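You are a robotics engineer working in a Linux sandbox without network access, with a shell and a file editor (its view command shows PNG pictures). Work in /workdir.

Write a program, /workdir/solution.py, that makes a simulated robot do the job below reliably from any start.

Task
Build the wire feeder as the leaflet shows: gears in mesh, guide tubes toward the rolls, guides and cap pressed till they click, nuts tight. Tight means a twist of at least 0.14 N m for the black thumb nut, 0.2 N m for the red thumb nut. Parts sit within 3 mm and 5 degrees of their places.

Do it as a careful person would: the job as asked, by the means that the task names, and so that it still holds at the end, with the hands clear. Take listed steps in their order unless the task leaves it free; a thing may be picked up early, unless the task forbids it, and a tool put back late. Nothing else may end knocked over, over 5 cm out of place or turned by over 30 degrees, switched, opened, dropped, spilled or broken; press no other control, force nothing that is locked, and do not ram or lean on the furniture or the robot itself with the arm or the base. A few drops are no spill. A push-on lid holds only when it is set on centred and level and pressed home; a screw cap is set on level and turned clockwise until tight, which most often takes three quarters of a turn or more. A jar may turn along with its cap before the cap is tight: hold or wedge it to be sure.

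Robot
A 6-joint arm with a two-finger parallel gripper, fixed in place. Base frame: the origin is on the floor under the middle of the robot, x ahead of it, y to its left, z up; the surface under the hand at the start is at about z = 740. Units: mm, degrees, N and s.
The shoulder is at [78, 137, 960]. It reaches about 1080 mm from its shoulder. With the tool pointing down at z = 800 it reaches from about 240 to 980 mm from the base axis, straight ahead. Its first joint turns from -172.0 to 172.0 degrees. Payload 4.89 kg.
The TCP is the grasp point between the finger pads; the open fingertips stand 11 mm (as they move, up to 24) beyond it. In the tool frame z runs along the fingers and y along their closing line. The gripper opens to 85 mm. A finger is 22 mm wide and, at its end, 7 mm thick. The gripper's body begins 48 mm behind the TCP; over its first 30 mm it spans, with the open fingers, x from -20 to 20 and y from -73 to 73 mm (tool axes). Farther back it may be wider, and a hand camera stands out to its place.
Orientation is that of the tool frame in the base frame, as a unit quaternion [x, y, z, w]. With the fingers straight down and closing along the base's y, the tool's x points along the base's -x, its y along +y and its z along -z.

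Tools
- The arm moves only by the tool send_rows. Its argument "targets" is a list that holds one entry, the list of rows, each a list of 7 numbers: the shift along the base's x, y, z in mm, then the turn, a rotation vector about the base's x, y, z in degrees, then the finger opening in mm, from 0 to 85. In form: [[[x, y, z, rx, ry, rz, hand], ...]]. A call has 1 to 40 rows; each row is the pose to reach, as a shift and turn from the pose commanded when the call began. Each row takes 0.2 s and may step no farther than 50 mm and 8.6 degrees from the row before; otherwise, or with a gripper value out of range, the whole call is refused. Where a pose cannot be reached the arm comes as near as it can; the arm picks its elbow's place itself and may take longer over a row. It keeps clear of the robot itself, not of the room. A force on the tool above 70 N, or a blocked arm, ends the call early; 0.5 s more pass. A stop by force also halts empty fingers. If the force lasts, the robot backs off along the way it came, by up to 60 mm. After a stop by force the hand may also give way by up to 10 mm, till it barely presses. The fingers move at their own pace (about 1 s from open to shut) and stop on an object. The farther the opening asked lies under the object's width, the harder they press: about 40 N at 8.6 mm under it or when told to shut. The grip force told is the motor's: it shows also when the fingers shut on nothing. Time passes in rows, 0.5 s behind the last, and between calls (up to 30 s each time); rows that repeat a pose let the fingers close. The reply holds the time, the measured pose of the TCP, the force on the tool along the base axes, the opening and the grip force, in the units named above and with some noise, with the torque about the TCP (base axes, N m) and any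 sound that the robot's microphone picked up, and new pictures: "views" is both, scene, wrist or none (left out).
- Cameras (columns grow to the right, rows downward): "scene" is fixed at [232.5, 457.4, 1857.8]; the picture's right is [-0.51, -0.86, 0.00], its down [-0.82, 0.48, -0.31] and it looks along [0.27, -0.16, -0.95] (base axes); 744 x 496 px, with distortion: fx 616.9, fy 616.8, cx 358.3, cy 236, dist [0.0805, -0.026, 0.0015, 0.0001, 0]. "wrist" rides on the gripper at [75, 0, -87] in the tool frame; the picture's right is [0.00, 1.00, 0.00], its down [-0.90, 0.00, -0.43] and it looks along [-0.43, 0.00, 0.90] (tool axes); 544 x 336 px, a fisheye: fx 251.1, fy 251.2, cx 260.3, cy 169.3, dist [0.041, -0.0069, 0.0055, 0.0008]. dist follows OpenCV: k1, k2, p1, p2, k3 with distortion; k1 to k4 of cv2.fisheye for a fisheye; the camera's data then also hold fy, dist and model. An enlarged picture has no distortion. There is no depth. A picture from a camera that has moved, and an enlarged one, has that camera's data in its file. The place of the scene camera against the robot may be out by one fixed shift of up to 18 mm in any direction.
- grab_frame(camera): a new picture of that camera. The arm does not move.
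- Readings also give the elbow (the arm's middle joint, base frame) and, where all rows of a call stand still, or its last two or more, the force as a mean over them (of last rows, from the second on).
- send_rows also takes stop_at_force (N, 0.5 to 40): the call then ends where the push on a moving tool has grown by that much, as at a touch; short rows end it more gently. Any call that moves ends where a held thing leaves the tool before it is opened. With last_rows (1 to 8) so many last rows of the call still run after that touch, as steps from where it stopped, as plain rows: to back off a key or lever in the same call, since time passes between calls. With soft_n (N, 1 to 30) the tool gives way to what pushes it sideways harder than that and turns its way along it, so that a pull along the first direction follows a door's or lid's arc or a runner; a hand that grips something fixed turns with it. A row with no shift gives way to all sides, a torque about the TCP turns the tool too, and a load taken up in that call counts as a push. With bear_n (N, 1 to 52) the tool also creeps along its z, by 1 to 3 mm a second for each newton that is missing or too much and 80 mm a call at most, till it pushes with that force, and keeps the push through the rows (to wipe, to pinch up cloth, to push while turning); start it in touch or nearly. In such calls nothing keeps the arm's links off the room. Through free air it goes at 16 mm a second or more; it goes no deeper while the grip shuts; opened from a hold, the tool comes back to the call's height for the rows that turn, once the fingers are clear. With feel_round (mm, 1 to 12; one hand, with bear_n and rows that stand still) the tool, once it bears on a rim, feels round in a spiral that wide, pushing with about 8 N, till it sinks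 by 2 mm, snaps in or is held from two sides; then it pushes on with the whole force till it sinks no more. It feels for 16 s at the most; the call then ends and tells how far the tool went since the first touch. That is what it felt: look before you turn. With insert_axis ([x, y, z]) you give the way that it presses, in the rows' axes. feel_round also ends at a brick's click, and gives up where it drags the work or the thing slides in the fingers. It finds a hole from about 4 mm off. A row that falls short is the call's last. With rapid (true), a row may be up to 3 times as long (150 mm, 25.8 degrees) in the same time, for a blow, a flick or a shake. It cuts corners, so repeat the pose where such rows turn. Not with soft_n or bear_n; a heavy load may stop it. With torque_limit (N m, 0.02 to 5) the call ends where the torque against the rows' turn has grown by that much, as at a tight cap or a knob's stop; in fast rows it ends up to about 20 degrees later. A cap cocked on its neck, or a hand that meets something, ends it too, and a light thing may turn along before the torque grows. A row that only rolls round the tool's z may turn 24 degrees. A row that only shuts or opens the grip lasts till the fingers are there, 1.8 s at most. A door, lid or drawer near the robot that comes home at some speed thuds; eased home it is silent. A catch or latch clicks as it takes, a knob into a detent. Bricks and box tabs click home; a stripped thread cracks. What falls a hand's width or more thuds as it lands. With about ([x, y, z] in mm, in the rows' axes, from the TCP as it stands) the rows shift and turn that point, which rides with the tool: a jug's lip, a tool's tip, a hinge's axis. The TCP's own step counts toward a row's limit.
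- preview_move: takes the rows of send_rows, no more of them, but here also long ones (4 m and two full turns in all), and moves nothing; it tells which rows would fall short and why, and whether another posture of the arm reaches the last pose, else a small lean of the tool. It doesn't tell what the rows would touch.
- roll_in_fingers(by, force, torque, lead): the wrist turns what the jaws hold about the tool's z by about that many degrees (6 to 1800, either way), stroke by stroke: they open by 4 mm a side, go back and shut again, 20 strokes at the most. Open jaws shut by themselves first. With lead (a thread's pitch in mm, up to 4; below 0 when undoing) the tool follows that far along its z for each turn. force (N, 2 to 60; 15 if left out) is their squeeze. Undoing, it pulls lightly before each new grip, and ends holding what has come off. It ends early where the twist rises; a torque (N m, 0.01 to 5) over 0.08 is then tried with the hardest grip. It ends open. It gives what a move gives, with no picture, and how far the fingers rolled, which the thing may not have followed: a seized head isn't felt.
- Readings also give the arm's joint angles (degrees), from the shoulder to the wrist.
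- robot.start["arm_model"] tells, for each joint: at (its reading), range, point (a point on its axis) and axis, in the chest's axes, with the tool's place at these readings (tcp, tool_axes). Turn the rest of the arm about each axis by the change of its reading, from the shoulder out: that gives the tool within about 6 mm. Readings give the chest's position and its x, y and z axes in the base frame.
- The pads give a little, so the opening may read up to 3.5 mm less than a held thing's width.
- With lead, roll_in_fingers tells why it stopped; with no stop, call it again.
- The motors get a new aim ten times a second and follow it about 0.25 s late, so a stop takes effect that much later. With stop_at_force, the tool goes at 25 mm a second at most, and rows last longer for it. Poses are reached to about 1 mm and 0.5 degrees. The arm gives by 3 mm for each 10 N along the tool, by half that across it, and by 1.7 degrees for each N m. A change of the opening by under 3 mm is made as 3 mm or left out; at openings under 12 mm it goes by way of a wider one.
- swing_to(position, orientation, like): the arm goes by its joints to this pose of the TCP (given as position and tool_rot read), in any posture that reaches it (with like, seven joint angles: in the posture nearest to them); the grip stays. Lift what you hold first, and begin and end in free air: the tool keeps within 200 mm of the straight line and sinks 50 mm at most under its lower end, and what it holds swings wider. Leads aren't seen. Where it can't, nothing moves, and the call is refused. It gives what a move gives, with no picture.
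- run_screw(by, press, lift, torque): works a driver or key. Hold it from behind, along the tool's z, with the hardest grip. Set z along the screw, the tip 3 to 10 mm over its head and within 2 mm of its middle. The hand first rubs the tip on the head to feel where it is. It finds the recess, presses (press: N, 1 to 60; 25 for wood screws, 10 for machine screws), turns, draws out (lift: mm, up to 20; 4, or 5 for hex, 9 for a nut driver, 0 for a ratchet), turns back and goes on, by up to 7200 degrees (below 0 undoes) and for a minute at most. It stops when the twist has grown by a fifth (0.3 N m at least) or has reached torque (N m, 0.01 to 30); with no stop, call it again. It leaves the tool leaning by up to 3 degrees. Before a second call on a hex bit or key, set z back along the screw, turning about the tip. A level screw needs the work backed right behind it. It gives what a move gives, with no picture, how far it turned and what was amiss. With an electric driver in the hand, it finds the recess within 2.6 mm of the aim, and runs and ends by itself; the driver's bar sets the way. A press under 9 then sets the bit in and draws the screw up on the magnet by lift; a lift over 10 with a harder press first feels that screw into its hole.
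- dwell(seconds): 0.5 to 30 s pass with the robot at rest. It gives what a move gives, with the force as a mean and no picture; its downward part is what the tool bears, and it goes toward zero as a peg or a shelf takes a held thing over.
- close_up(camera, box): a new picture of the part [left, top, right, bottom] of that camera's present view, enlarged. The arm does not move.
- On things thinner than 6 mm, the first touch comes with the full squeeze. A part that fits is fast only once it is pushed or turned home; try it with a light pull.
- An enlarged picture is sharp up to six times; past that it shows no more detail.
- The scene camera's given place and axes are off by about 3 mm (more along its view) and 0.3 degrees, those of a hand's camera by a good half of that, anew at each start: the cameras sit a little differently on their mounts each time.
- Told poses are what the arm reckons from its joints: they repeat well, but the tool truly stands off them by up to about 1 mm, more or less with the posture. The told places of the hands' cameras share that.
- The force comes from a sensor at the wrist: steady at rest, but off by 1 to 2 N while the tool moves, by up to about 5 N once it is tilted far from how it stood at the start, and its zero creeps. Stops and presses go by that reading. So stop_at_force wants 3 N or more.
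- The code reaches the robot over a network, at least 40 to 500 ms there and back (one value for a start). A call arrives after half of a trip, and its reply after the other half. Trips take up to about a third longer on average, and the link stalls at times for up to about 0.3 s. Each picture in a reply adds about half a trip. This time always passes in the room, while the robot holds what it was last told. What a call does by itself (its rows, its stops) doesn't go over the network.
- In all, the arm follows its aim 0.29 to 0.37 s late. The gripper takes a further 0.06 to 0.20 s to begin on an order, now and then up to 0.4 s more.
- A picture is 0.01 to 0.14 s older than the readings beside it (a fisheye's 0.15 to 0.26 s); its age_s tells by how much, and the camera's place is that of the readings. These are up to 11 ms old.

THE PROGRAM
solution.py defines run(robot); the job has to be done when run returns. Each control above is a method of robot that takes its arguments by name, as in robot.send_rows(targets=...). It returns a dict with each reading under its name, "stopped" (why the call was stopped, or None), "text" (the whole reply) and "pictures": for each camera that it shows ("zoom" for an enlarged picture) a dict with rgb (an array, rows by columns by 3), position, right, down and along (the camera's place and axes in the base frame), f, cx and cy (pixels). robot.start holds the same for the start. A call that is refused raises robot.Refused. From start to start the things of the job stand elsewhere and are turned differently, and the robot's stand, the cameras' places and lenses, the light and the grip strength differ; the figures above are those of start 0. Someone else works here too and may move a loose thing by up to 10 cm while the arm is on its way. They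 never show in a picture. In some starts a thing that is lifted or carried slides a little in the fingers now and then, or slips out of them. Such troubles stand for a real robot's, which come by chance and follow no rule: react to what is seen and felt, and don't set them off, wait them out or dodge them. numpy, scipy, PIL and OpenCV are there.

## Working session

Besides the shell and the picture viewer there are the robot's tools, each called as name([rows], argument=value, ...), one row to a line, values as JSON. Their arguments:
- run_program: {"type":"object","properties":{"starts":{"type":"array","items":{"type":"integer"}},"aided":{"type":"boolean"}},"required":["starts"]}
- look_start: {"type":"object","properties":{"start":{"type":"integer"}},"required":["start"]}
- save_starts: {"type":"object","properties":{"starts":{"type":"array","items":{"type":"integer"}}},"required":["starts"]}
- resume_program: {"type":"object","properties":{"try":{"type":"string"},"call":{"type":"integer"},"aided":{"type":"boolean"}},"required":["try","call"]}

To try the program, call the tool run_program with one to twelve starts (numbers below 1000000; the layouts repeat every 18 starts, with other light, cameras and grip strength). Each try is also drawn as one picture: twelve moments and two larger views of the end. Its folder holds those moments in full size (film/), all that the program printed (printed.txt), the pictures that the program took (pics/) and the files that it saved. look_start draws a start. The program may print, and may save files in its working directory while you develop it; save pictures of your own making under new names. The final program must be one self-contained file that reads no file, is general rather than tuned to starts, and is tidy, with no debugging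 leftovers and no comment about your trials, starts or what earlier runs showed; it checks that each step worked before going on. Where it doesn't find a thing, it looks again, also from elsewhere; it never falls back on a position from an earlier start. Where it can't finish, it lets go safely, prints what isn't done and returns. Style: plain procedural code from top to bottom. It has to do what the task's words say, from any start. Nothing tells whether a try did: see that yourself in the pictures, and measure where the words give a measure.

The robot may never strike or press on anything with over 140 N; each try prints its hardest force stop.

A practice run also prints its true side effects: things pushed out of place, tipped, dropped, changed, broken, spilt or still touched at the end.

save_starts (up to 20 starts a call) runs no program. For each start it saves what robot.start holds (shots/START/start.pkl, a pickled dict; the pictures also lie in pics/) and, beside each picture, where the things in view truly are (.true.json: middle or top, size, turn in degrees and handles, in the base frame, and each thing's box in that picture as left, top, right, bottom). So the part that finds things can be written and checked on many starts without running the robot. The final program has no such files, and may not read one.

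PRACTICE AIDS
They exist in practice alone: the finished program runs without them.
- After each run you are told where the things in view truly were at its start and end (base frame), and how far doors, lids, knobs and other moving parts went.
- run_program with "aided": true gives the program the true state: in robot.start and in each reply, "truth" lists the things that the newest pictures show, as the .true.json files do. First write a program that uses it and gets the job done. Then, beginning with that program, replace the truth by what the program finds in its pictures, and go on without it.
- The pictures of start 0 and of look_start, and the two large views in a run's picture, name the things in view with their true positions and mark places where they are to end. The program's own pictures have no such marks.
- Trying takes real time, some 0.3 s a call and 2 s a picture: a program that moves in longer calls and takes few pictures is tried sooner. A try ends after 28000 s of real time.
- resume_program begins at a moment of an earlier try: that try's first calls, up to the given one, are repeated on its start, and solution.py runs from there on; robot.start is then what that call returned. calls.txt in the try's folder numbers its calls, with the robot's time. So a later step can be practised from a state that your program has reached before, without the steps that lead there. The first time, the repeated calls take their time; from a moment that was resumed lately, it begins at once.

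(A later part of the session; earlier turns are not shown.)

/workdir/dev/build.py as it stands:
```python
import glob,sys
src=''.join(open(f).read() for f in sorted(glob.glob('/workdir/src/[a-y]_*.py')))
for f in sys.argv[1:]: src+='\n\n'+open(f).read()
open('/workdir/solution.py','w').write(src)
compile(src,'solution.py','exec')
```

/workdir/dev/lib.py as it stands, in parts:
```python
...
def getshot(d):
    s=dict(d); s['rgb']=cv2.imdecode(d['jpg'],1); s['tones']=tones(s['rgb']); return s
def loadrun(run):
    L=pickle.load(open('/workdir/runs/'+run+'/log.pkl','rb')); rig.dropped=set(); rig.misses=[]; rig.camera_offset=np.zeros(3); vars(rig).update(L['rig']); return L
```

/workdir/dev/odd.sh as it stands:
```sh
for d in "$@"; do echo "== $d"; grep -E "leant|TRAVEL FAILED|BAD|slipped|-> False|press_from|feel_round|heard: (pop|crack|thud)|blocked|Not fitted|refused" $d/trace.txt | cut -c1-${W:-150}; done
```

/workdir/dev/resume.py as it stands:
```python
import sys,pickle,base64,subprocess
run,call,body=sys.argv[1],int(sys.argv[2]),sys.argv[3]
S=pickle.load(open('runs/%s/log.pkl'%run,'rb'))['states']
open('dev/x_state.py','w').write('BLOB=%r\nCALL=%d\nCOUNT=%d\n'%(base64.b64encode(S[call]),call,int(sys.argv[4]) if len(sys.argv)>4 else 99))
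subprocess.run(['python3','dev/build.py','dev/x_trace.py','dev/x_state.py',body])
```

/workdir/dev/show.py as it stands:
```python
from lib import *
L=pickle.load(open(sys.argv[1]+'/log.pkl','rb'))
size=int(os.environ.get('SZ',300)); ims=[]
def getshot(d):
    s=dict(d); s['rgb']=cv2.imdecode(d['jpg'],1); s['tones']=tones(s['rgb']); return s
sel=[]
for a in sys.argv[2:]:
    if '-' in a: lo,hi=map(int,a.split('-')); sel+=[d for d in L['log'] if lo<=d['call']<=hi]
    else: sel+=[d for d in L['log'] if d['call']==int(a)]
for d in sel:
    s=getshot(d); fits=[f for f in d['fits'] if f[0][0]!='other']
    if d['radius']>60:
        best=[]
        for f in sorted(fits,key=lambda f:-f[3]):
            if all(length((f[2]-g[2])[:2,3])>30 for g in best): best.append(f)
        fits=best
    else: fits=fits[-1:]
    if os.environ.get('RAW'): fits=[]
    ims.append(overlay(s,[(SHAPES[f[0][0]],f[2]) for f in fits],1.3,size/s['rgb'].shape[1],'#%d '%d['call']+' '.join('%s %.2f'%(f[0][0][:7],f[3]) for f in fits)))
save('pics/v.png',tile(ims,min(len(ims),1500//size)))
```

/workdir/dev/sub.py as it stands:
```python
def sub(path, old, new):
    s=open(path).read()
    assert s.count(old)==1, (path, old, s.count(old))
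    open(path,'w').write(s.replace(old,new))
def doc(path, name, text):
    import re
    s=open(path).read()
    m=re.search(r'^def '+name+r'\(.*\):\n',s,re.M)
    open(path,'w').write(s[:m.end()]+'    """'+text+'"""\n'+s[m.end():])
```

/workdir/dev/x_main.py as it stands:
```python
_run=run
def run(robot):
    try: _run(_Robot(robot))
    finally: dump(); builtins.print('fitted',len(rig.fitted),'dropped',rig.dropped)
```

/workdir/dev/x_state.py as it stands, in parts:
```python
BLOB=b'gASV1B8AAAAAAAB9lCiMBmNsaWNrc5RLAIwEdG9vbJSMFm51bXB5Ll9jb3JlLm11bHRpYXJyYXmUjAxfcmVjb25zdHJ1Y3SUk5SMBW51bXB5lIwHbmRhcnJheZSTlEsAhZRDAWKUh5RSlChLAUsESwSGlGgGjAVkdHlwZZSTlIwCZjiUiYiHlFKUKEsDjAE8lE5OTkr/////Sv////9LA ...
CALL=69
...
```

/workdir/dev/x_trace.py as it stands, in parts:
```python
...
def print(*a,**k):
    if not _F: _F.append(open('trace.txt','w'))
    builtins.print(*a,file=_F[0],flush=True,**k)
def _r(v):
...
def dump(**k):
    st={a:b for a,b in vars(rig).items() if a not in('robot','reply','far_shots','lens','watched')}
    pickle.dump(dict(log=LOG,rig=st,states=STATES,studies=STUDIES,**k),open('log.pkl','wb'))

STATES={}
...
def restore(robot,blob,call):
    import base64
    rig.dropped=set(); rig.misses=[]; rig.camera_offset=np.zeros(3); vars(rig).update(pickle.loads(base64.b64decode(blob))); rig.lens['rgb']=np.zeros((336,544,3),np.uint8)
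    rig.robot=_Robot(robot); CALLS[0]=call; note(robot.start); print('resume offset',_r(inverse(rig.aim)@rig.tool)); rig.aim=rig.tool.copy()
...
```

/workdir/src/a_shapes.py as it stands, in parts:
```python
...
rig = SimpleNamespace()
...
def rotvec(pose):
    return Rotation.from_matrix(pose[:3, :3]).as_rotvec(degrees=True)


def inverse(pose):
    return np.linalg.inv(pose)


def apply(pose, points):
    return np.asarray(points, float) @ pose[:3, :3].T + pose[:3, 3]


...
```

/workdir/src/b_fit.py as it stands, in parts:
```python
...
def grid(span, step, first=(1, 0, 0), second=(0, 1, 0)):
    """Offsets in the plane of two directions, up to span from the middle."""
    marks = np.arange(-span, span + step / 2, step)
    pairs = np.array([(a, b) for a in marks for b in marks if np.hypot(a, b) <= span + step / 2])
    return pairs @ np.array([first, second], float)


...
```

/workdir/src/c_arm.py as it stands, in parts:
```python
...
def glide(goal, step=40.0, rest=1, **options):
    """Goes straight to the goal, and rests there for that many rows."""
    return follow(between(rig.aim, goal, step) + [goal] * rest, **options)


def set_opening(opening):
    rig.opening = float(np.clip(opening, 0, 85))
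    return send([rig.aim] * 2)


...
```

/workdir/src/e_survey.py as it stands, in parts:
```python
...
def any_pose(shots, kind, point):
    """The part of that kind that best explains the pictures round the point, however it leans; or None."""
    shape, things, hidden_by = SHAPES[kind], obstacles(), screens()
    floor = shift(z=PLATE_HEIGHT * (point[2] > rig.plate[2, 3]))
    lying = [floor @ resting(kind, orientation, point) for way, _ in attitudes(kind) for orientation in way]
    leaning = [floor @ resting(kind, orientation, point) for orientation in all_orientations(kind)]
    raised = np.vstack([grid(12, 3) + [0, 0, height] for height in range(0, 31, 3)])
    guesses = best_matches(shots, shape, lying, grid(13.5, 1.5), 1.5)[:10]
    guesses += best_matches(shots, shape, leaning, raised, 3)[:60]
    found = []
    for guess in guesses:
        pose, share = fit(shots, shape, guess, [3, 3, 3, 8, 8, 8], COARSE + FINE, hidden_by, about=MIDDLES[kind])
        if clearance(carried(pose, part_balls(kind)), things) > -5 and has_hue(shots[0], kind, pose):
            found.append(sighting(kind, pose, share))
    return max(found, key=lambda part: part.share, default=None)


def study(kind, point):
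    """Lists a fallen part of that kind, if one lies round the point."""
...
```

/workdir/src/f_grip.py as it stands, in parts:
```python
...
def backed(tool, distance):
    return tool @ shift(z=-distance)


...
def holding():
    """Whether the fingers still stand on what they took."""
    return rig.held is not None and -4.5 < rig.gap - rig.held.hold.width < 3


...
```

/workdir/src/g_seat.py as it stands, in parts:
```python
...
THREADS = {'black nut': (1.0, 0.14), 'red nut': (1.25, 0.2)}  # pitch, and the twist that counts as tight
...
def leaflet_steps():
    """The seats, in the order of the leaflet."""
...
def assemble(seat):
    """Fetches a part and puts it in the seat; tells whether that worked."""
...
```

run_program(starts=[138,139,140,141,142,143,145,146])

```text
start 138: the program ran to its end; ended at 1537 s after 629 calls; force stops 0; side effects: none; picture: runs/053_start138/film.png
truly, at the start (base frame, mm): black pinion middle [874.0, 524.0, 750.0], turned 161.0 degrees; cream gear middle [519.0, 171.0, 750.0], turned -44.0 degrees; steel feed roll middle [607.0, -144.0, 746.0], turned 41.0 degrees; green pressure arm middle [738.0, -69.0, 753.0], turned 72.0 degrees; cream gear middle [744.0, 347.0, 750.0], turned 131.0 degrees; steel feed roll middle [828.0, -49.0, 746.0], turned -113.0 degrees; green pressure arm middle [724.0, -158.0, 753.0], turned 61.0 degrees; black thumb nut middle [832.0, -181.0, 748.0], turned 138.0 degrees; red thumb nut middle [705.0, -228.0, 748.0], turned 122.0 degrees; black thumb nut middle [852.0, 71.0, 748.0], turned 57.0 degrees; red thumb nut middle [620.0, -228.0, 748.0], turned 1.0 degrees; white inlet guide middle [669.0, 354.0, 749.0], turned 145.0 degrees; blue centre guide middle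 [694.0, 479.0, 749.0], turned -143.0 degrees; brass outlet guide middle [839.0, 349.0, 749.0], turned -151.0 degrees; yellow shaft cap middle [750.0, 603.0, 747.0], turned -133.0 degrees
truly, at the end (base frame, mm): black pinion middle [681.0, 165.0, 810.0], turned -179.0 degrees; cream gear middle [693.0, 135.0, 810.0], turned -63.0 degrees; steel feed roll middle [694.0, 195.0, 814.0], turned 42.0 degrees; green pressure arm middle [750.0, 135.0, 811.0], turned -89.0 degrees; cream gear middle [693.0, 195.0, 810.0], turned 132.0 degrees; steel feed roll middle [693.0, 135.0, 814.0], turned -63.0 degrees; green pressure arm middle [750.0, 194.0, 811.0], turned -88.0 degrees; black thumb nut middle [693.0, 135.0, 829.0], turned 69.0 degrees; red thumb nut middle [758.0, 195.0, 828.0], turned 6.0 degrees; black thumb nut middle [693.0, 195.0, 829.0], turned 0.0 degrees; red thumb nut middle [758.0, 135.0, 828.0], turned -121.0 degrees; white inlet guide middle [712.0, 232.0, 812.0], turned -91.0 degrees; blue centre guide middle [712.0, 165.0, 812.0], turned 90.0 degrees; brass outlet guide middle [712.0, 98.0, 812.0], turned -89.0 degrees; yellow shaft cap middle [681.0, 165.0, 827.0], turned -163.0 degrees; wire feeder body middle [725.0, 142.0, 783.0], turned -90.0 degrees
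fitted 15 dropped {'outlet guide', 'centre guide', 'gear'}

start 139: the program ran to its end; ended at 1624 s after 580 calls; force stops 0; side effects: none; picture: runs/053_start139/film.png
truly, at the start (base frame, mm): black pinion middle [801.0, 217.0, 750.0], turned -119.0 degrees; cream gear middle [585.0, 648.0, 750.0], turned -147.0 degrees; steel feed roll middle [863.0, -105.0, 746.0], turned 131.0 degrees; green pressure arm middle [659.0, 39.0, 753.0], turned -113.0 degrees; cream gear middle [667.0, 656.0, 750.0], turned -90.0 degrees; steel feed roll middle [546.0, -47.0, 746.0], turned 132.0 degrees; green pressure arm middle [567.0, -139.0, 753.0], turned -117.0 degrees; black thumb nut middle [615.0, -233.0, 748.0], turned 124.0 degrees; red thumb nut middle [532.0, 14.0, 748.0], turned -159.0 degrees; black thumb nut middle [863.0, 34.0, 748.0], turned -5.0 degrees; red thumb nut middle [564.0, 70.0, 748.0], turned -77.0 degrees; white inlet guide middle [721.0, 478.0, 749.0], turned 58.0 degrees; blue centre guide middle [632.0, 526.0, 749.0], turned 49.0 degrees; brass outlet guide middle [512.0, 458.0, 749.0], turned 89.0 degrees; yellow shaft cap middle [785.0, 646.0, 747.0], turned 77.0 degrees; wire feeder body middle [675.0, 242.0, 783.0], turned -90.0 degrees
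truly, at the end (base frame, mm): black pinion middle [630.0, 265.0, 810.0], turned -90.0 degrees; cream gear middle [643.0, 295.0, 810.0], turned -136.0 degrees; steel feed roll middle [643.0, 234.0, 814.0], turned 137.0 degrees; green pressure arm middle [700.0, 294.0, 811.0], turned -90.0 degrees; cream gear middle [643.0, 235.0, 810.0], turned -134.0 degrees; steel feed roll middle [643.0, 295.0, 814.0], turned -136.0 degrees; green pressure arm middle [700.0, 235.0, 811.0], turned -90.0 degrees; black thumb nut middle [643.0, 295.0, 829.0], turned 84.0 degrees; red thumb nut middle [708.0, 295.0, 828.0], turned 77.0 degrees; black thumb nut middle [643.0, 235.0, 829.0], turned -43.0 degrees; red thumb nut middle [708.0, 235.0, 828.0], turned 132.0 degrees; white inlet guide middle [662.0, 332.0, 812.0], turned -91.0 degrees; blue centre guide middle [662.0, 265.0, 812.0], turned 90.0 degrees; brass outlet guide middle [662.0, 198.0, 812.0], turned -91.0 degrees; yellow shaft cap middle [630.0, 265.0, 827.0], turned 47.0 degrees; wire feeder body middle [674.0, 242.0, 783.0], turned -90.0 degrees
fitted 15 dropped {'outlet guide', 'arm', 'gear', 'inlet guide'}

start 140: the program ran to its end; ended at 642 s after 241 calls; force stops 0; side effects: none; picture: runs/053_start140/film.png
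truly, at the start (base frame, mm): black pinion middle [516.0, 570.0, 750.0], turned 160.0 degrees; cream gear middle [361.0, 432.0, 750.0], turned -31.0 degrees; steel feed roll middle [395.0, 46.0, 746.0], turned 5.0 degrees; green pressure arm middle [560.0, -70.0, 753.0], turned 170.0 degrees; cream gear middle [769.0, 623.0, 750.0], turned 89.0 degrees; steel feed roll middle [483.0, 214.0, 746.0], turned 157.0 degrees; green pressure arm middle [829.0, -45.0, 753.0], turned 75.0 degrees; black thumb nut middle [539.0, 73.0, 748.0], turned -65.0 degrees; red thumb nut middle [591.0, 40.0, 748.0], turned -127.0 degrees; black thumb nut middle [547.0, -233.0, 748.0], turned -93.0 degrees; red thumb nut middle [503.0, -159.0, 748.0], turned 44.0 degrees; white inlet guide middle [606.0, 453.0, 749.0], turned 32.0 degrees; blue centre guide middle [746.0, 355.0, 749.0], turned -177.0 degrees; brass outlet guide middle [658.0, 524.0, 749.0], turned 78.0 degrees; yellow shaft cap middle [455.0, 606.0, 747.0], turned -32.0 degrees; wire feeder body middle [625.0, 242.0, 783.0], turned -90.0 degrees
truly, at the end (base frame, mm): black pinion middle [581.0, 265.0, 810.0], turned -180.0 degrees; cream gear middle [593.0, 295.0, 810.0], turned -46.0 degrees; steel feed roll middle [395.0, 46.0, 746.0], turned 5.0 degrees; green pressure arm middle [560.0, -70.0, 753.0], turned 170.0 degrees; cream gear middle [593.0, 235.0, 810.0], turned 46.0 degrees; steel feed roll middle [483.0, 214.0, 746.0], turned 157.0 degrees; green pressure arm middle [829.0, -45.0, 753.0], turned 75.0 degrees; black thumb nut middle [539.0, 73.0, 748.0], turned -65.0 degrees; red thumb nut middle [591.0, 40.0, 748.0], turned -127.0 degrees; black thumb nut middle [547.0, -233.0, 748.0], turned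 -93.0 degrees; red thumb nut middle [503.0, -159.0, 748.0], turned 44.0 degrees; white inlet guide middle [612.0, 332.0, 813.0], turned -89.0 degrees; blue centre guide middle [746.0, 355.0, 749.0], turned -177.0 degrees; brass outlet guide middle [658.0, 524.0, 749.0], turned 78.0 degrees; yellow shaft cap middle [580.0, 265.0, 827.0], turned -61.0 degrees; leaflet middle [916.0, 290.0, 873.0], turned -96.0 degrees
fitted 4 dropped {'inlet guide', 'gear'}

start 141: the program ran to its end; ended at 1378 s after 566 calls; force stops 0; side effects: none; picture: runs/053_start141/film.png
truly, at the start (base frame, mm): black pinion middle [410.0, 467.0, 750.0], turned -67.0 degrees; cream gear middle [697.0, 421.0, 750.0], turned -169.0 degrees; steel feed roll middle [747.0, 136.0, 746.0], turned -160.0 degrees; green pressure arm middle [682.0, -149.0, 753.0], turned 114.0 degrees; cream gear middle [621.0, 533.0, 750.0], turned 48.0 degrees; steel feed roll middle [492.0, 285.0, 746.0], turned 24.0 degrees; green pressure arm middle [700.0, -45.0, 753.0], turned 69.0 degrees; black thumb nut middle [579.0, 18.0, 748.0], turned -131.0 degrees; red thumb nut middle [481.0, 61.0, 748.0], turned -168.0 degrees; black thumb nut middle [647.0, 33.0, 748.0], turned 150.0 degrees; red thumb nut middle [480.0, -179.0, 748.0], turned 176.0 degrees; white inlet guide middle [760.0, 352.0, 749.0], turned 66.0 degrees; blue centre guide middle [591.0, 606.0, 749.0], turned 165.0 degrees; brass outlet guide middle [792.0, 419.0, 749.0], turned 91.0 degrees; yellow shaft cap middle [540.0, 361.0, 747.0], turned 148.0 degrees; wire feeder body middle [625.0, 192.0, 783.0], turned -90.0 degrees
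truly, at the end (base frame, mm): black pinion middle [580.0, 215.0, 810.0], turned -90.0 degrees; cream gear middle [593.0, 245.0, 810.0], turned -136.0 degrees; steel feed roll middle [593.0, 245.0, 814.0], turned 133.0 degrees; green pressure arm middle [650.0, 245.0, 811.0], turned -89.0 degrees; cream gear middle [593.0, 185.0, 810.0], turned 28.0 degrees; steel feed roll middle [592.0, 185.0, 814.0], turned -62.0 degrees; green pressure arm middle [649.0, 185.0, 811.0], turned -90.0 degrees; black thumb nut middle [593.0, 185.0, 829.0], turned -19.0 degrees; red thumb nut middle [658.0, 245.0, 828.0], turned 119.0 degrees; black thumb nut middle [593.0, 245.0, 829.0], turned 66.0 degrees; red thumb nut middle [658.0, 185.0, 828.0], turned 86.0 degrees; white inlet guide middle [611.0, 282.0, 812.0], turned -91.0 degrees; blue centre guide middle [612.0, 215.0, 812.0], turned 89.0 degrees; brass outlet guide middle [612.0, 148.0, 812.0], turned -91.0 degrees; yellow shaft cap middle [580.0, 215.0, 827.0], turned 120.0 degrees; wire feeder body middle [624.0, 192.0, 783.0], turned -90.0 degrees
fitted 15 dropped {'inlet guide', 'red nut'}

start 142: the program ran to its end; ended at 1457 s after 534 calls; force stops 0; side effects: none; picture: runs/053_start142/film.png
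truly, at the start (base frame, mm): black pinion middle [497.0, 417.0, 750.0], turned 15.0 degrees; cream gear middle [604.0, 704.0, 750.0], turned 61.0 degrees; steel feed roll middle [736.0, -279.0, 746.0], turned -81.0 degrees; green pressure arm middle [610.0, 8.0, 753.0], turned -132.0 degrees; cream gear middle [488.0, 177.0, 750.0], turned 88.0 degrees; steel feed roll middle [454.0, -224.0, 746.0], turned 72.0 degrees; green pressure arm middle [489.0, 79.0, 753.0], turned -114.0 degrees; black thumb nut middle [537.0, -103.0, 748.0], turned -159.0 degrees; red thumb nut middle [697.0, -214.0, 748.0], turned -158.0 degrees; black thumb nut middle [654.0, -97.0, 748.0], turned -25.0 degrees; red thumb nut middle [705.0, -128.0, 748.0], turned 93.0 degrees; white inlet guide middle [820.0, 455.0, 749.0], turned -60.0 degrees; blue centre guide middle [690.0, 501.0, 749.0], turned -38.0 degrees; brass outlet guide middle [614.0, 542.0, 749.0], turned -165.0 degrees; yellow shaft cap middle [439.0, 294.0, 747.0], turned -12.0 degrees; wire feeder body middle [625.0, 192.0, 783.0], turned -90.0 degrees
truly, at the end (base frame, mm): black pinion middle [580.0, 215.0, 810.0], turned 0.0 degrees; cream gear middle [593.0, 185.0, 810.0], turned 28.0 degrees; steel feed roll middle [593.0, 184.0, 814.0], turned -62.0 degrees; green pressure arm middle [650.0, 185.0, 811.0], turned -89.0 degrees; cream gear middle [593.0, 245.0, 810.0], turned 134.0 degrees; steel feed roll middle [592.0, 245.0, 814.0], turned 134.0 degrees; green pressure arm middle [649.0, 245.0, 811.0], turned -89.0 degrees; black thumb nut middle [593.0, 185.0, 829.0], turned -33.0 degrees; red thumb nut middle [658.0, 185.0, 828.0], turned 87.0 degrees; black thumb nut middle [593.0, 245.0, 829.0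], turned -102.0 degrees; red thumb nut middle [658.0, 245.0, 828.0], turned -35.0 degrees; white inlet guide middle [611.0, 282.0, 812.0], turned -90.0 degrees; blue centre guide middle [612.0, 215.0, 812.0], turned 89.0 degrees; brass outlet guide middle [611.0, 148.0, 812.0], turned -90.0 degrees; yellow shaft cap middle [580.0, 215.0, 827.0], turned -28.0 degrees; wire feeder body middle [624.0, 192.0, 783.0], turned -90.0 degrees
fitted 15 dropped {'outlet guide', 'inlet guide', 'black nut'}

start 143: the program ran to its end; ended at 1899 s after 812 calls; force stops 0; side effects: none; picture: runs/053_start143/film.png
truly, at the start (base frame, mm): black pinion middle [588.0, 507.0, 750.0], turned -58.0 degrees; cream gear middle [688.0, 351.0, 750.0], turned -61.0 degrees; steel feed roll middle [439.0, 51.0, 746.0], turned 17.0 degrees; green pressure arm middle [768.0, -88.0, 753.0], turned -108.0 degrees; cream gear middle [430.0, 135.0, 750.0], turned -84.0 degrees; steel feed roll middle [546.0, -112.0, 746.0], turned -23.0 degrees; green pressure arm middle [513.0, -299.0, 753.0], turned -1.0 degrees; black thumb nut middle [497.0, -190.0, 748.0], turned -143.0 degrees; red thumb nut middle [622.0, -35.0, 748.0], turned -108.0 degrees; black thumb nut middle [618.0, -182.0, 748.0], turned -163.0 degrees; red thumb nut middle [351.0, -278.0, 748.0], turned 13.0 degrees; white inlet guide middle [692.0, 544.0, 749.0], turned -57.0 degrees; blue centre guide middle [508.0, 321.0, 749.0], turned -46.0 degrees; brass outlet guide middle [657.0, 654.0, 749.0], turned -137.0 degrees; yellow shaft cap middle [629.0, 340.0, 747.0], turned -149.0 degrees; wire feeder body middle [575.0, 142.0, 783.0], turned -90.0 degrees
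truly, at the end (base frame, mm): black pinion middle [530.0, 165.0, 810.0], turned -90.0 degrees; cream gear middle [543.0, 135.0, 810.0], turned -134.0 degrees; steel feed roll middle [543.0, 194.0, 814.0], turned 45.0 degrees; green pressure arm middle [600.0, 135.0, 811.0], turned -89.0 degrees; cream gear middle [543.0, 195.0, 810.0], turned -45.0 degrees; steel feed roll middle [543.0, 134.0, 814.0], turned 46.0 degrees; green pressure arm middle [600.0, 195.0, 811.0], turned -90.0 degrees; black thumb nut middle [543.0, 135.0, 829.0], turned -128.0 degrees; red thumb nut middle [608.0, 195.0, 828.0], turned 156.0 degrees; black thumb nut middle [543.0, 195.0, 829.0], turned -134.0 degrees; red thumb nut middle [608.0, 135.0, 828.0], turned -72.0 degrees; white inlet guide middle [562.0, 232.0, 812.0], turned -91.0 degrees; blue centre guide middle [562.0, 165.0, 812.0], turned -90.0 degrees; brass outlet guide middle [562.0, 98.0, 812.0], turned -91.0 degrees; yellow shaft cap middle [530.0, 165.0, 827.0], turned -153.0 degrees; wire feeder body middle [574.0, 142.0, 783.0], turned -90.0 degrees
fitted 15 dropped {'black nut', 'outlet guide', 'arm', 'roll'}

start 145: the program ran to its end; ended at 1993 s after 693 calls; force stops 0; side effects: none; picture: runs/053_start145/film.png
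truly, at the start (base frame, mm): black pinion middle [643.0, 808.0, 750.0], turned 61.0 degrees; cream gear middle [777.0, 628.0, 750.0], turned 138.0 degrees; steel feed roll middle [494.0, 298.0, 746.0], turned 168.0 degrees; green pressure arm middle [735.0, 94.0, 753.0], turned 8.0 degrees; cream gear middle [627.0, 533.0, 750.0], turned -78.0 degrees; steel feed roll middle [411.0, 115.0, 746.0], turned -103.0 degrees; green pressure arm middle [691.0, -86.0, 753.0], turned 152.0 degrees; black thumb nut middle [770.0, -3.0, 748.0], turned 175.0 degrees; red thumb nut middle [680.0, 79.0, 748.0], turned 18.0 degrees; black thumb nut middle [468.0, -9.0, 748.0], turned 33.0 degrees; red thumb nut middle [496.0, 110.0, 748.0], turned -51.0 degrees; white inlet guide middle [467.0, 675.0, 749.0], turned -5.0 degrees; blue centre guide middle [540.0, 538.0, 749.0], turned -76.0 degrees; brass outlet guide middle [511.0, 741.0, 749.0], turned -27.0 degrees; yellow shaft cap middle [750.0, 368.0, 747.0], turned -15.0 degrees; wire feeder body middle [625.0, 292.0, 783.0], turned -90.0 degrees
truly, at the end (base frame, mm): black pinion middle [580.0, 314.0, 810.0], turned 91.0 degrees; cream gear middle [593.0, 285.0, 810.0], turned 118.0 degrees; steel feed roll middle [593.0, 345.0, 814.0], turned -118.0 degrees; green pressure arm middle [650.0, 345.0, 811.0], turned -90.0 degrees; cream gear middle [593.0, 345.0, 810.0], turned -118.0 degrees; steel feed roll middle [593.0, 284.0, 814.0], turned -62.0 degrees; green pressure arm middle [650.0, 285.0, 811.0], turned -89.0 degrees; black thumb nut middle [593.0, 345.0, 829.0], turned 103.0 degrees; red thumb nut middle [658.0, 345.0, 828.0], turned -100.0 degrees; black thumb nut middle [593.0, 285.0, 829.0],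 turned 7.0 degrees; red thumb nut middle [658.0, 285.0, 828.0], turned 168.0 degrees; white inlet guide middle [612.0, 382.0, 812.0], turned -92.0 degrees; blue centre guide middle [612.0, 315.0, 812.0], turned -90.0 degrees; brass outlet guide middle [612.0, 248.0, 812.0], turned -90.0 degrees; yellow shaft cap middle [580.0, 315.0, 827.0], turned -13.0 degrees; wire feeder body middle [624.0, 292.0, 783.0], turned -90.0 degrees
fitted 15 dropped {'black nut', 'cap', 'inlet guide', 'gear', 'roll'}

start 146: the program ran to its end; ended at 1249 s after 515 calls; force stops 0; side effects: none; picture: runs/053_start146/film.png
truly, at the start (base frame, mm): black pinion middle [515.0, 766.0, 750.0], turned 141.0 degrees; cream gear middle [565.0, 566.0, 750.0], turned -160.0 degrees; steel feed roll middle [871.0, -58.0, 746.0], turned 40.0 degrees; green pressure arm middle [663.0, -242.0, 753.0], turned 19.0 degrees; cream gear middle [652.0, 521.0, 750.0], turned 178.0 degrees; steel feed roll middle [695.0, 57.0, 746.0], turned -147.0 degrees; green pressure arm middle [469.0, -160.0, 753.0], turned 146.0 degrees; black thumb nut middle [653.0, -98.0, 748.0], turned -133.0 degrees; red thumb nut middle [712.0, -81.0, 748.0], turned 63.0 degrees; black thumb nut middle [736.0, -15.0, 748.0], turned 13.0 degrees; red thumb nut middle [603.0, 13.0, 748.0], turned 169.0 degrees; white inlet guide middle [534.0, 147.0, 749.0], turned 173.0 degrees; blue centre guide middle [796.0, 415.0, 749.0], turned 91.0 degrees; brass outlet guide middle [802.0, 602.0, 749.0], turned 48.0 degrees; yellow shaft cap middle [632.0, 456.0, 747.0], turned 3.0 degrees; wire feeder body middle [675.0, 242.0, 783.0], turned -90.0 degrees
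truly, at the end (base frame, mm): black pinion middle [631.0, 265.0, 810.0], turned 90.0 degrees; cream gear middle [644.0, 235.0, 810.0], turned 136.0 degrees; steel feed roll middle [643.0, 235.0, 814.0], turned 46.0 degrees; green pressure arm middle [700.0, 235.0, 811.0], turned -90.0 degrees; cream gear middle [644.0, 295.0, 810.0], turned 152.0 degrees; steel feed roll middle [644.0, 294.0, 814.0], turned -118.0 degrees; green pressure arm middle [700.0, 295.0, 811.0], turned -89.0 degrees; black thumb nut middle [643.0, 235.0, 829.0], turned 115.0 degrees; red thumb nut middle [708.0, 295.0, 828.0], turned -60.0 degrees; black thumb nut middle [643.0, 295.0, 829.0], turned -94.0 degrees; red thumb nut middle [708.0, 235.0, 828.0], turned 38.0 degrees; white inlet guide middle [662.0, 332.0, 812.0], turned -91.0 degrees; blue centre guide middle [662.0, 265.0, 812.0], turned -90.0 degrees; brass outlet guide middle [662.0, 198.0, 812.0], turned -90.0 degrees; yellow shaft cap middle [631.0, 265.0, 827.0], turned -9.0 degrees; wire feeder body middle [675.0, 242.0, 783.0], turned -90.0 degrees
fitted 15 dropped {'inlet guide', 'centre guide'}
```

```bash
cd /workdir; grep -c "FAKE DROP" runs/053*/trace.txt | tr '\n' ' '; n=$(grep -n "locate (inlet" runs/053_start140/trace.txt | head -1 | cut -d: -f1); cut -c1-200 runs/053_start140/trace.txt | tail -n +$n | head -80
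```

```text
runs/053_start138/trace.txt:4 runs/053_start139/trace.txt:4 runs/053_start140/trace.txt:2 runs/053_start141/trace.txt:3 runs/053_start142/trace.txt:3 runs/053_start143/trace.txt:9 runs/053_start145/trace.txt:8 runs/053_start146/trace.txt:2 #128 t276  locate (inlet guide) -> <kind=inlet guide pose=P(584.6 466.3 748.4|87.3 25.6 25.6) share=1.00 close=True lead=0.15> 
#128 t276  plan_moving  -> (<width=44 risk=0.00>,P(626.2 445.6 748.4|69.3 -69.3 -69.3)) 
#133 t287  pick  -> True 
    grip change [-0.0 0.8 -0.6] [0.0 -0.0 -0.1] shares 0.78 0.78 0.99 gap 44.1 N 36.3 
   #137 send_rows {'stop_at_force': 4.0} [-180.2 -20.5 -34.9] F [-0.3, 0.6, 0.6] M [-0.1, -0.04, 0.01] gap 44.1 | stopped in row 7: force
#139 t299  set_down  -> True 
#139 t299  locate (inlet guide) -> <kind=inlet guide pose=P(626.2 445.6 748.4|69.3 -69.3 -69.3) share=1.00 close=True lead=0.15> 
#139 t299  plan_moving  -> (<width=12 risk=0.00>,P(604.2 445.6 739.6|-0.0 -0.0 -160.0)) 
#144 t311  pick  -> True 
    grip change [-0.0 -0.3 -0.8] [0.0 -0.0 -0.3] shares 1.00 1.00 1.00 gap 12.2 N 36.8 
   #148 send_rows {'stop_at_force': 4.0} [-163.6 -15.1 -8.9] F [-0.7, -0.5, -2.3] M [0.3, 0.02, -0.12] gap 12.2 | stopped in row 7: force
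#150 t323  set_down  -> True 
#150 t323  locate (inlet guide) -> <kind=inlet guide pose=P(604.2 445.6 739.6|-0.0 -0.0 -160.0) share=1.00 close=True lead=0.15> 
#155 t332  pick  -> True 
FAKE DROP inlet guide P(-78.3 -12.2 68.4|126.7 -127.3 -0.2)
#158 t339  install  -> False 
The inlet guide slipped out of the fingers.
#163 t351   look_round  -> None cpu8
#174 t377    any_pose  -> <kind=inlet guide pose=P(613.1 344.1 838.3|126.3 -123.8 -0.5) share=0.54 close=True lead=0.15> cpu79
#174 t377   search_feeder  -> None cpu79
#174 t377  look_for_dropped  -> None cpu87
#194 t481   survey  -> None cpu42
#196 t486   inspect (<kind=roll pose=P(483.4 214.8 739.6|0.0 0.0 65.9) share=0.62 close=False lead=0.15>) -> None 
#216 t556   survey  -> None cpu39
#218 t561   inspect (<kind=outlet guide pose=P(681.8 530.3 748.4|63.5 -77.7 -77.7) share=0.65 close=False lead=0.15>) -> None 
#238 t635   survey  -> None cpu42
#240 t639   inspect (<kind=inlet guide pose=P(799.8 97.7 748.4|71.6 65.6 65.6) share=0.50 close=False lead=0.15>) -> None 
#240 t639  locate (inlet guide) -> None cpu126
#240 t639 assemble  -> False cpu217
Not fitted: inlet guide, centre guide, outlet guide, roll, roll, black nut, black nut, arm, arm, red nut, red nut
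```

```bash
cd /workdir && RAW=1 python3 dev/show.py runs/053_start140 164-174
```

```text
(no output)
```

View /workdir/pics/v.png

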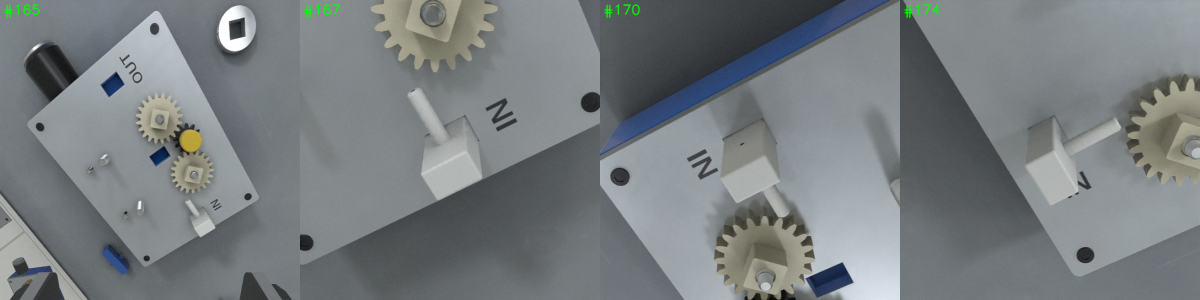

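```bash
cd /workdir && python3 - <<'E'
import sys; sys.path.insert(0,'dev')
from sub import sub
sub('src/e_survey.py','''    raised = np.vstack([grid(12, 3) + [0, 0, height] for height in range(0, 31, 3)])
''','''    socket = 6 if 'guide' in kind and point[2] > rig.plate[2, 3] else 0
    raised = np.vstack([grid(12, 3) + [0, 0, height] for height in range(-socket, 31, 3)])
''')
sub('src/e_survey.py','''things) > -5 and has_hue''','''things) > -5 - socket and has_hue''')
E
cat > dev/t46.py <<'E'
from lib import *
L=loadrun(sys.argv[1])
for kind,point,calls,r,fitted,loose,plate in L['studies']:
    if len(sys.argv)>2 and calls[-1]!=int(sys.argv[2]): continue
    rig.fitted,rig.loose,rig.plate,rig.held=fitted,loose,plate,None
    shots=[getshot(d) for d in L['log'] if d['call'] in calls]
    t=time.time(); p=any_pose(shots,kind,point); print(kind,calls,p and (apply(inverse(plate),p.pose[:3,3]),rotvec(inverse(plate)@p.pose),p.share),'was',r and r.share,time.time()-t)
E
python3 dev/t46.py 053_start140 174
```

```text
inlet guide [167, 170, 174] (array([-78.16, -12.29,  -6.5 ]), array([0.14, 0.21, 0.93]), 0.8118734955787659) was 0.5358300805091858 85.32836294174194
```

```bash
cd /workdir && cat > dev/x_r7.py <<'E'
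def run(robot):
    restore(robot,BLOB,CALL)
    try:
        rig.steps=leaflet_steps()[len(rig.fitted):]
        study('inlet guide',apply(rig.plate,[-76,-12,15]))
        assemble(rig.steps[0])
    finally: dump(); builtins.print(len(rig.fitted),list(STATES))
E
python3 dev/resume.py 053_start140 174 dev/x_r7.py 1; bash dev/odd.sh runs/053_start1{38,39,41,42,43,45,46} | grep -v "slipped\|install  -> False\|feel_round" | cut -c1-130
```

```text
== runs/053_start138
   #204 send_rows {} [-73.8 -19.2 111.2] F [-0.3, -0.3, 0.6] M [0.03, -0.05, -0.01] gap 23.9 | heard: thud
   #221 send_rows {} [-49.1 -16.8 111.7] F [0.3, 0.1, 0.8] M [-0.01, 0.06, 0.0] gap 23.9 | heard: thud
#243 t540  pick  -> False 
   #282 send_rows {} [-86.7 19.9 112.0] F [-0.1, 0.5, 0.2] M [-0.05, -0.02, -0.02] gap 23.9 | heard: thud
#371 t840  pick  -> False 
== runs/053_start139
   #67 send_rows {} [-210.4 -19.3 112.3] F [0.4, 0.9, 0.6] M [-0.13, 0.09, 0.02] gap 27.2 | heard: thud
#160 t412  set_down  -> False 
#237 t591  set_down  -> False 
== runs/053_start141
#113 t262  set_down  -> False 
   #522 send_rows {} [299.9 -97.7 112.1] F [-1.1, -1.1, -0.3] M [0.16, -0.16, -0.01] gap 37.6 | heard: thud
== runs/053_start142
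#126 t303  set_down  -> False 
#227 t581  set_down  -> False 
   #307 send_rows {} [48.6 -16.8 111.4] F [0.2, -0.3, -0.1] M [0.06, 0.03, 0.03] gap 38.4 | heard: thud
== runs/053_start143
#93 t202  pick  -> False 
#229 t463  pick  -> False 
#240 t494  pick  -> False 
#263 t537  set_down  -> False 
#438 t943  set_down  -> False 
#498 t1075  pick  -> False 
   #581 send_rows {} [155.1 -49.2 112.4] F [0.4, 0.1, -0.5] M [0.0, 0.04, 0.0] gap 37.6 | heard: thud
   #697 send_rows {} [124.4 126.6 111.6] F [1.1, 0.1, -0.3] M [0.0, 0.15, 0.0] gap 0.0 | heard: thud / stopped in row 8: the held 
    TRAVEL FAILED 1 calls; from P(777.2 -91.7 800.8|28.7 177.7 -0.0) to P(610.0 194.1 869.2|-0.8 179.9 0.2) at P(700.8 39.6 909.1|
== runs/053_start145
#213 t567  set_down  -> False 
#242 t646  set_down  -> False 
#259 t693  set_down  -> False 
#387 t998  set_down  -> False 
   #482 send_rows {} [176.6 -93.6 111.1] F [0.3, 0.0, -0.1] M [0.01, 0.07, 0.01] gap 37.6 | heard: thud
== runs/053_start146
#122 t256  set_down  -> False 
#168 t352  set_down  -> False 
```

resume_program(try="053_start140", call=174)

```text
start 140: the program ran to its end; ended at 466 s after 34 calls; force stops 0; side effects: none; picture: runs/054_start140/film.png
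truly, at the start (base frame, mm): black pinion middle [516.0, 570.0, 750.0], turned 160.0 degrees; cream gear middle [361.0, 432.0, 750.0], turned -31.0 degrees; steel feed roll middle [395.0, 46.0, 746.0], turned 5.0 degrees; green pressure arm middle [560.0, -70.0, 753.0], turned 170.0 degrees; cream gear middle [769.0, 623.0, 750.0], turned 89.0 degrees; steel feed roll middle [483.0, 214.0, 746.0], turned 157.0 degrees; green pressure arm middle [829.0, -45.0, 753.0], turned 75.0 degrees; black thumb nut middle [539.0, 73.0, 748.0], turned -65.0 degrees; red thumb nut middle [591.0, 40.0, 748.0], turned -127.0 degrees; black thumb nut middle [547.0, -233.0, 748.0], turned -93.0 degrees; red thumb nut middle [503.0, -159.0, 748.0], turned 44.0 degrees; white inlet guide middle [606.0, 453.0, 749.0], turned 32.0 degrees; blue centre guide middle [746.0, 355.0, 749.0], turned -177.0 degrees; brass outlet guide middle [658.0, 524.0, 749.0], turned 78.0 degrees; yellow shaft cap middle [455.0, 606.0, 747.0], turned -32.0 degrees; wire feeder body middle [625.0, 242.0, 783.0], turned -90.0 degrees
truly, at the end (base frame, mm): black pinion middle [581.0, 265.0, 810.0], turned -180.0 degrees; cream gear middle [593.0, 295.0, 810.0], turned -46.0 degrees; steel feed roll middle [395.0, 46.0, 746.0], turned 5.0 degrees; green pressure arm middle [560.0, -70.0, 753.0], turned 170.0 degrees; cream gear middle [593.0, 235.0, 810.0], turned 46.0 degrees; steel feed roll middle [483.0, 214.0, 746.0], turned 157.0 degrees; green pressure arm middle [829.0, -45.0, 753.0], turned 75.0 degrees; black thumb nut middle [539.0, 73.0, 748.0], turned -65.0 degrees; red thumb nut middle [591.0, 40.0, 748.0], turned -127.0 degrees; black thumb nut middle [547.0, -233.0, 748.0], turned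 -93.0 degrees; red thumb nut middle [503.0, -159.0, 748.0], turned 44.0 degrees; white inlet guide middle [612.0, 332.0, 812.0], turned -91.0 degrees; blue centre guide middle [746.0, 355.0, 749.0], turned -177.0 degrees; brass outlet guide middle [658.0, 524.0, 749.0], turned 78.0 degrees; yellow shaft cap middle [580.0, 265.0, 827.0], turned -61.0 degrees; wire feeder body middle [625.0, 242.0, 783.0], turned -90.0 degrees
5 [183, 194]
```

```bash
cd /workdir && cat dev/x_drop.py; grep -B2 -h "slipped out" runs/03[56]*/trace.txt runs/047*/trace.txt | grep -o "\(pick\|set_down\|install\)  -> False" | sort | uniq -c
```

```text
_inst=install
_rng=np.random.default_rng(SEED); _done=set()
def install(seat,goal):
    n=len(rig.fitted)
    if n in _done or n not in DROPS: return _inst(seat,goal)
    _done.add(n); held=rig.held
    at=[_rng.uniform(-85,85),_rng.uniform(-62,62)]
    g=goal.copy(); g[:3,3]=at[0],at[1],_rng.uniform(55,75)
    if not travel(rig.plate@g@inverse(held.grip)): return _inst(seat,goal)
    print('FAKE DROP',seat.kind,_r(g)); set_opening(held.hold.width+20); send([rig.aim]*3); set_opening(0)
    return False
def run(robot):
    if 'BLOB' in globals(): restore(robot,BLOB,CALL)
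    else:
        wake(_Robot(robot)); find_feeder(); find_leaflet(); calibrate(); rig.steps=leaflet_steps(); survey()
    try:
        rig.steps=leaflet_steps()[len(rig.fitted):]
        for _ in range(COUNT):
            if not (rig.steps and assemble(rig.steps[0])): break
            rig.steps.pop(0)
        keep()
    finally: dump(); builtins.print(len(rig.fitted))
      8 install  -> False
      6 pick  -> False
      3 set_down  -> False
```

```bash
cd /workdir && cat > dev/x_drop3.py <<'E'
_rng=np.random.default_rng()
def _drop(where,up=0):
    w=rig.held.hold.width
    print('FAKE DROP',where,rig.held.kind,_r(inverse(rig.plate)@rig.tool@rig.held.grip))
    set_opening(min(w+8,85))
    if up: glide(backed(rig.aim,up),step=10)
    set_opening(0)
_lift=lift
def lift(distance):
    if holding() and distance==32 and _rng.random()<0.08:
        r=_lift(_rng.uniform(18,32))
        if holding(): _drop('lift'); return rig.reply
    return _lift(distance)
_lower=lower
_ei=ease_in
def ease_in(seat,goal,depth):
    if holding() and _rng.random()<0.22:
        _drop('above seat',20); return False
    return _ei(seat,goal,depth)
def lower(goal,force=5.0,step=2.5):
    if holding() and force==4.0 and rig.held.kind in THREADS and rig.tool[2,3]>rig.plate[2,3]+30 and _rng.random()<0.22:
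        _drop('above stud',20); return rig.reply
    return _lower(goal,force,step)
E
python3 dev/build.py dev/x_trace.py dev/x_drop3.py dev/x_main.py
```

```text
(no output)
```

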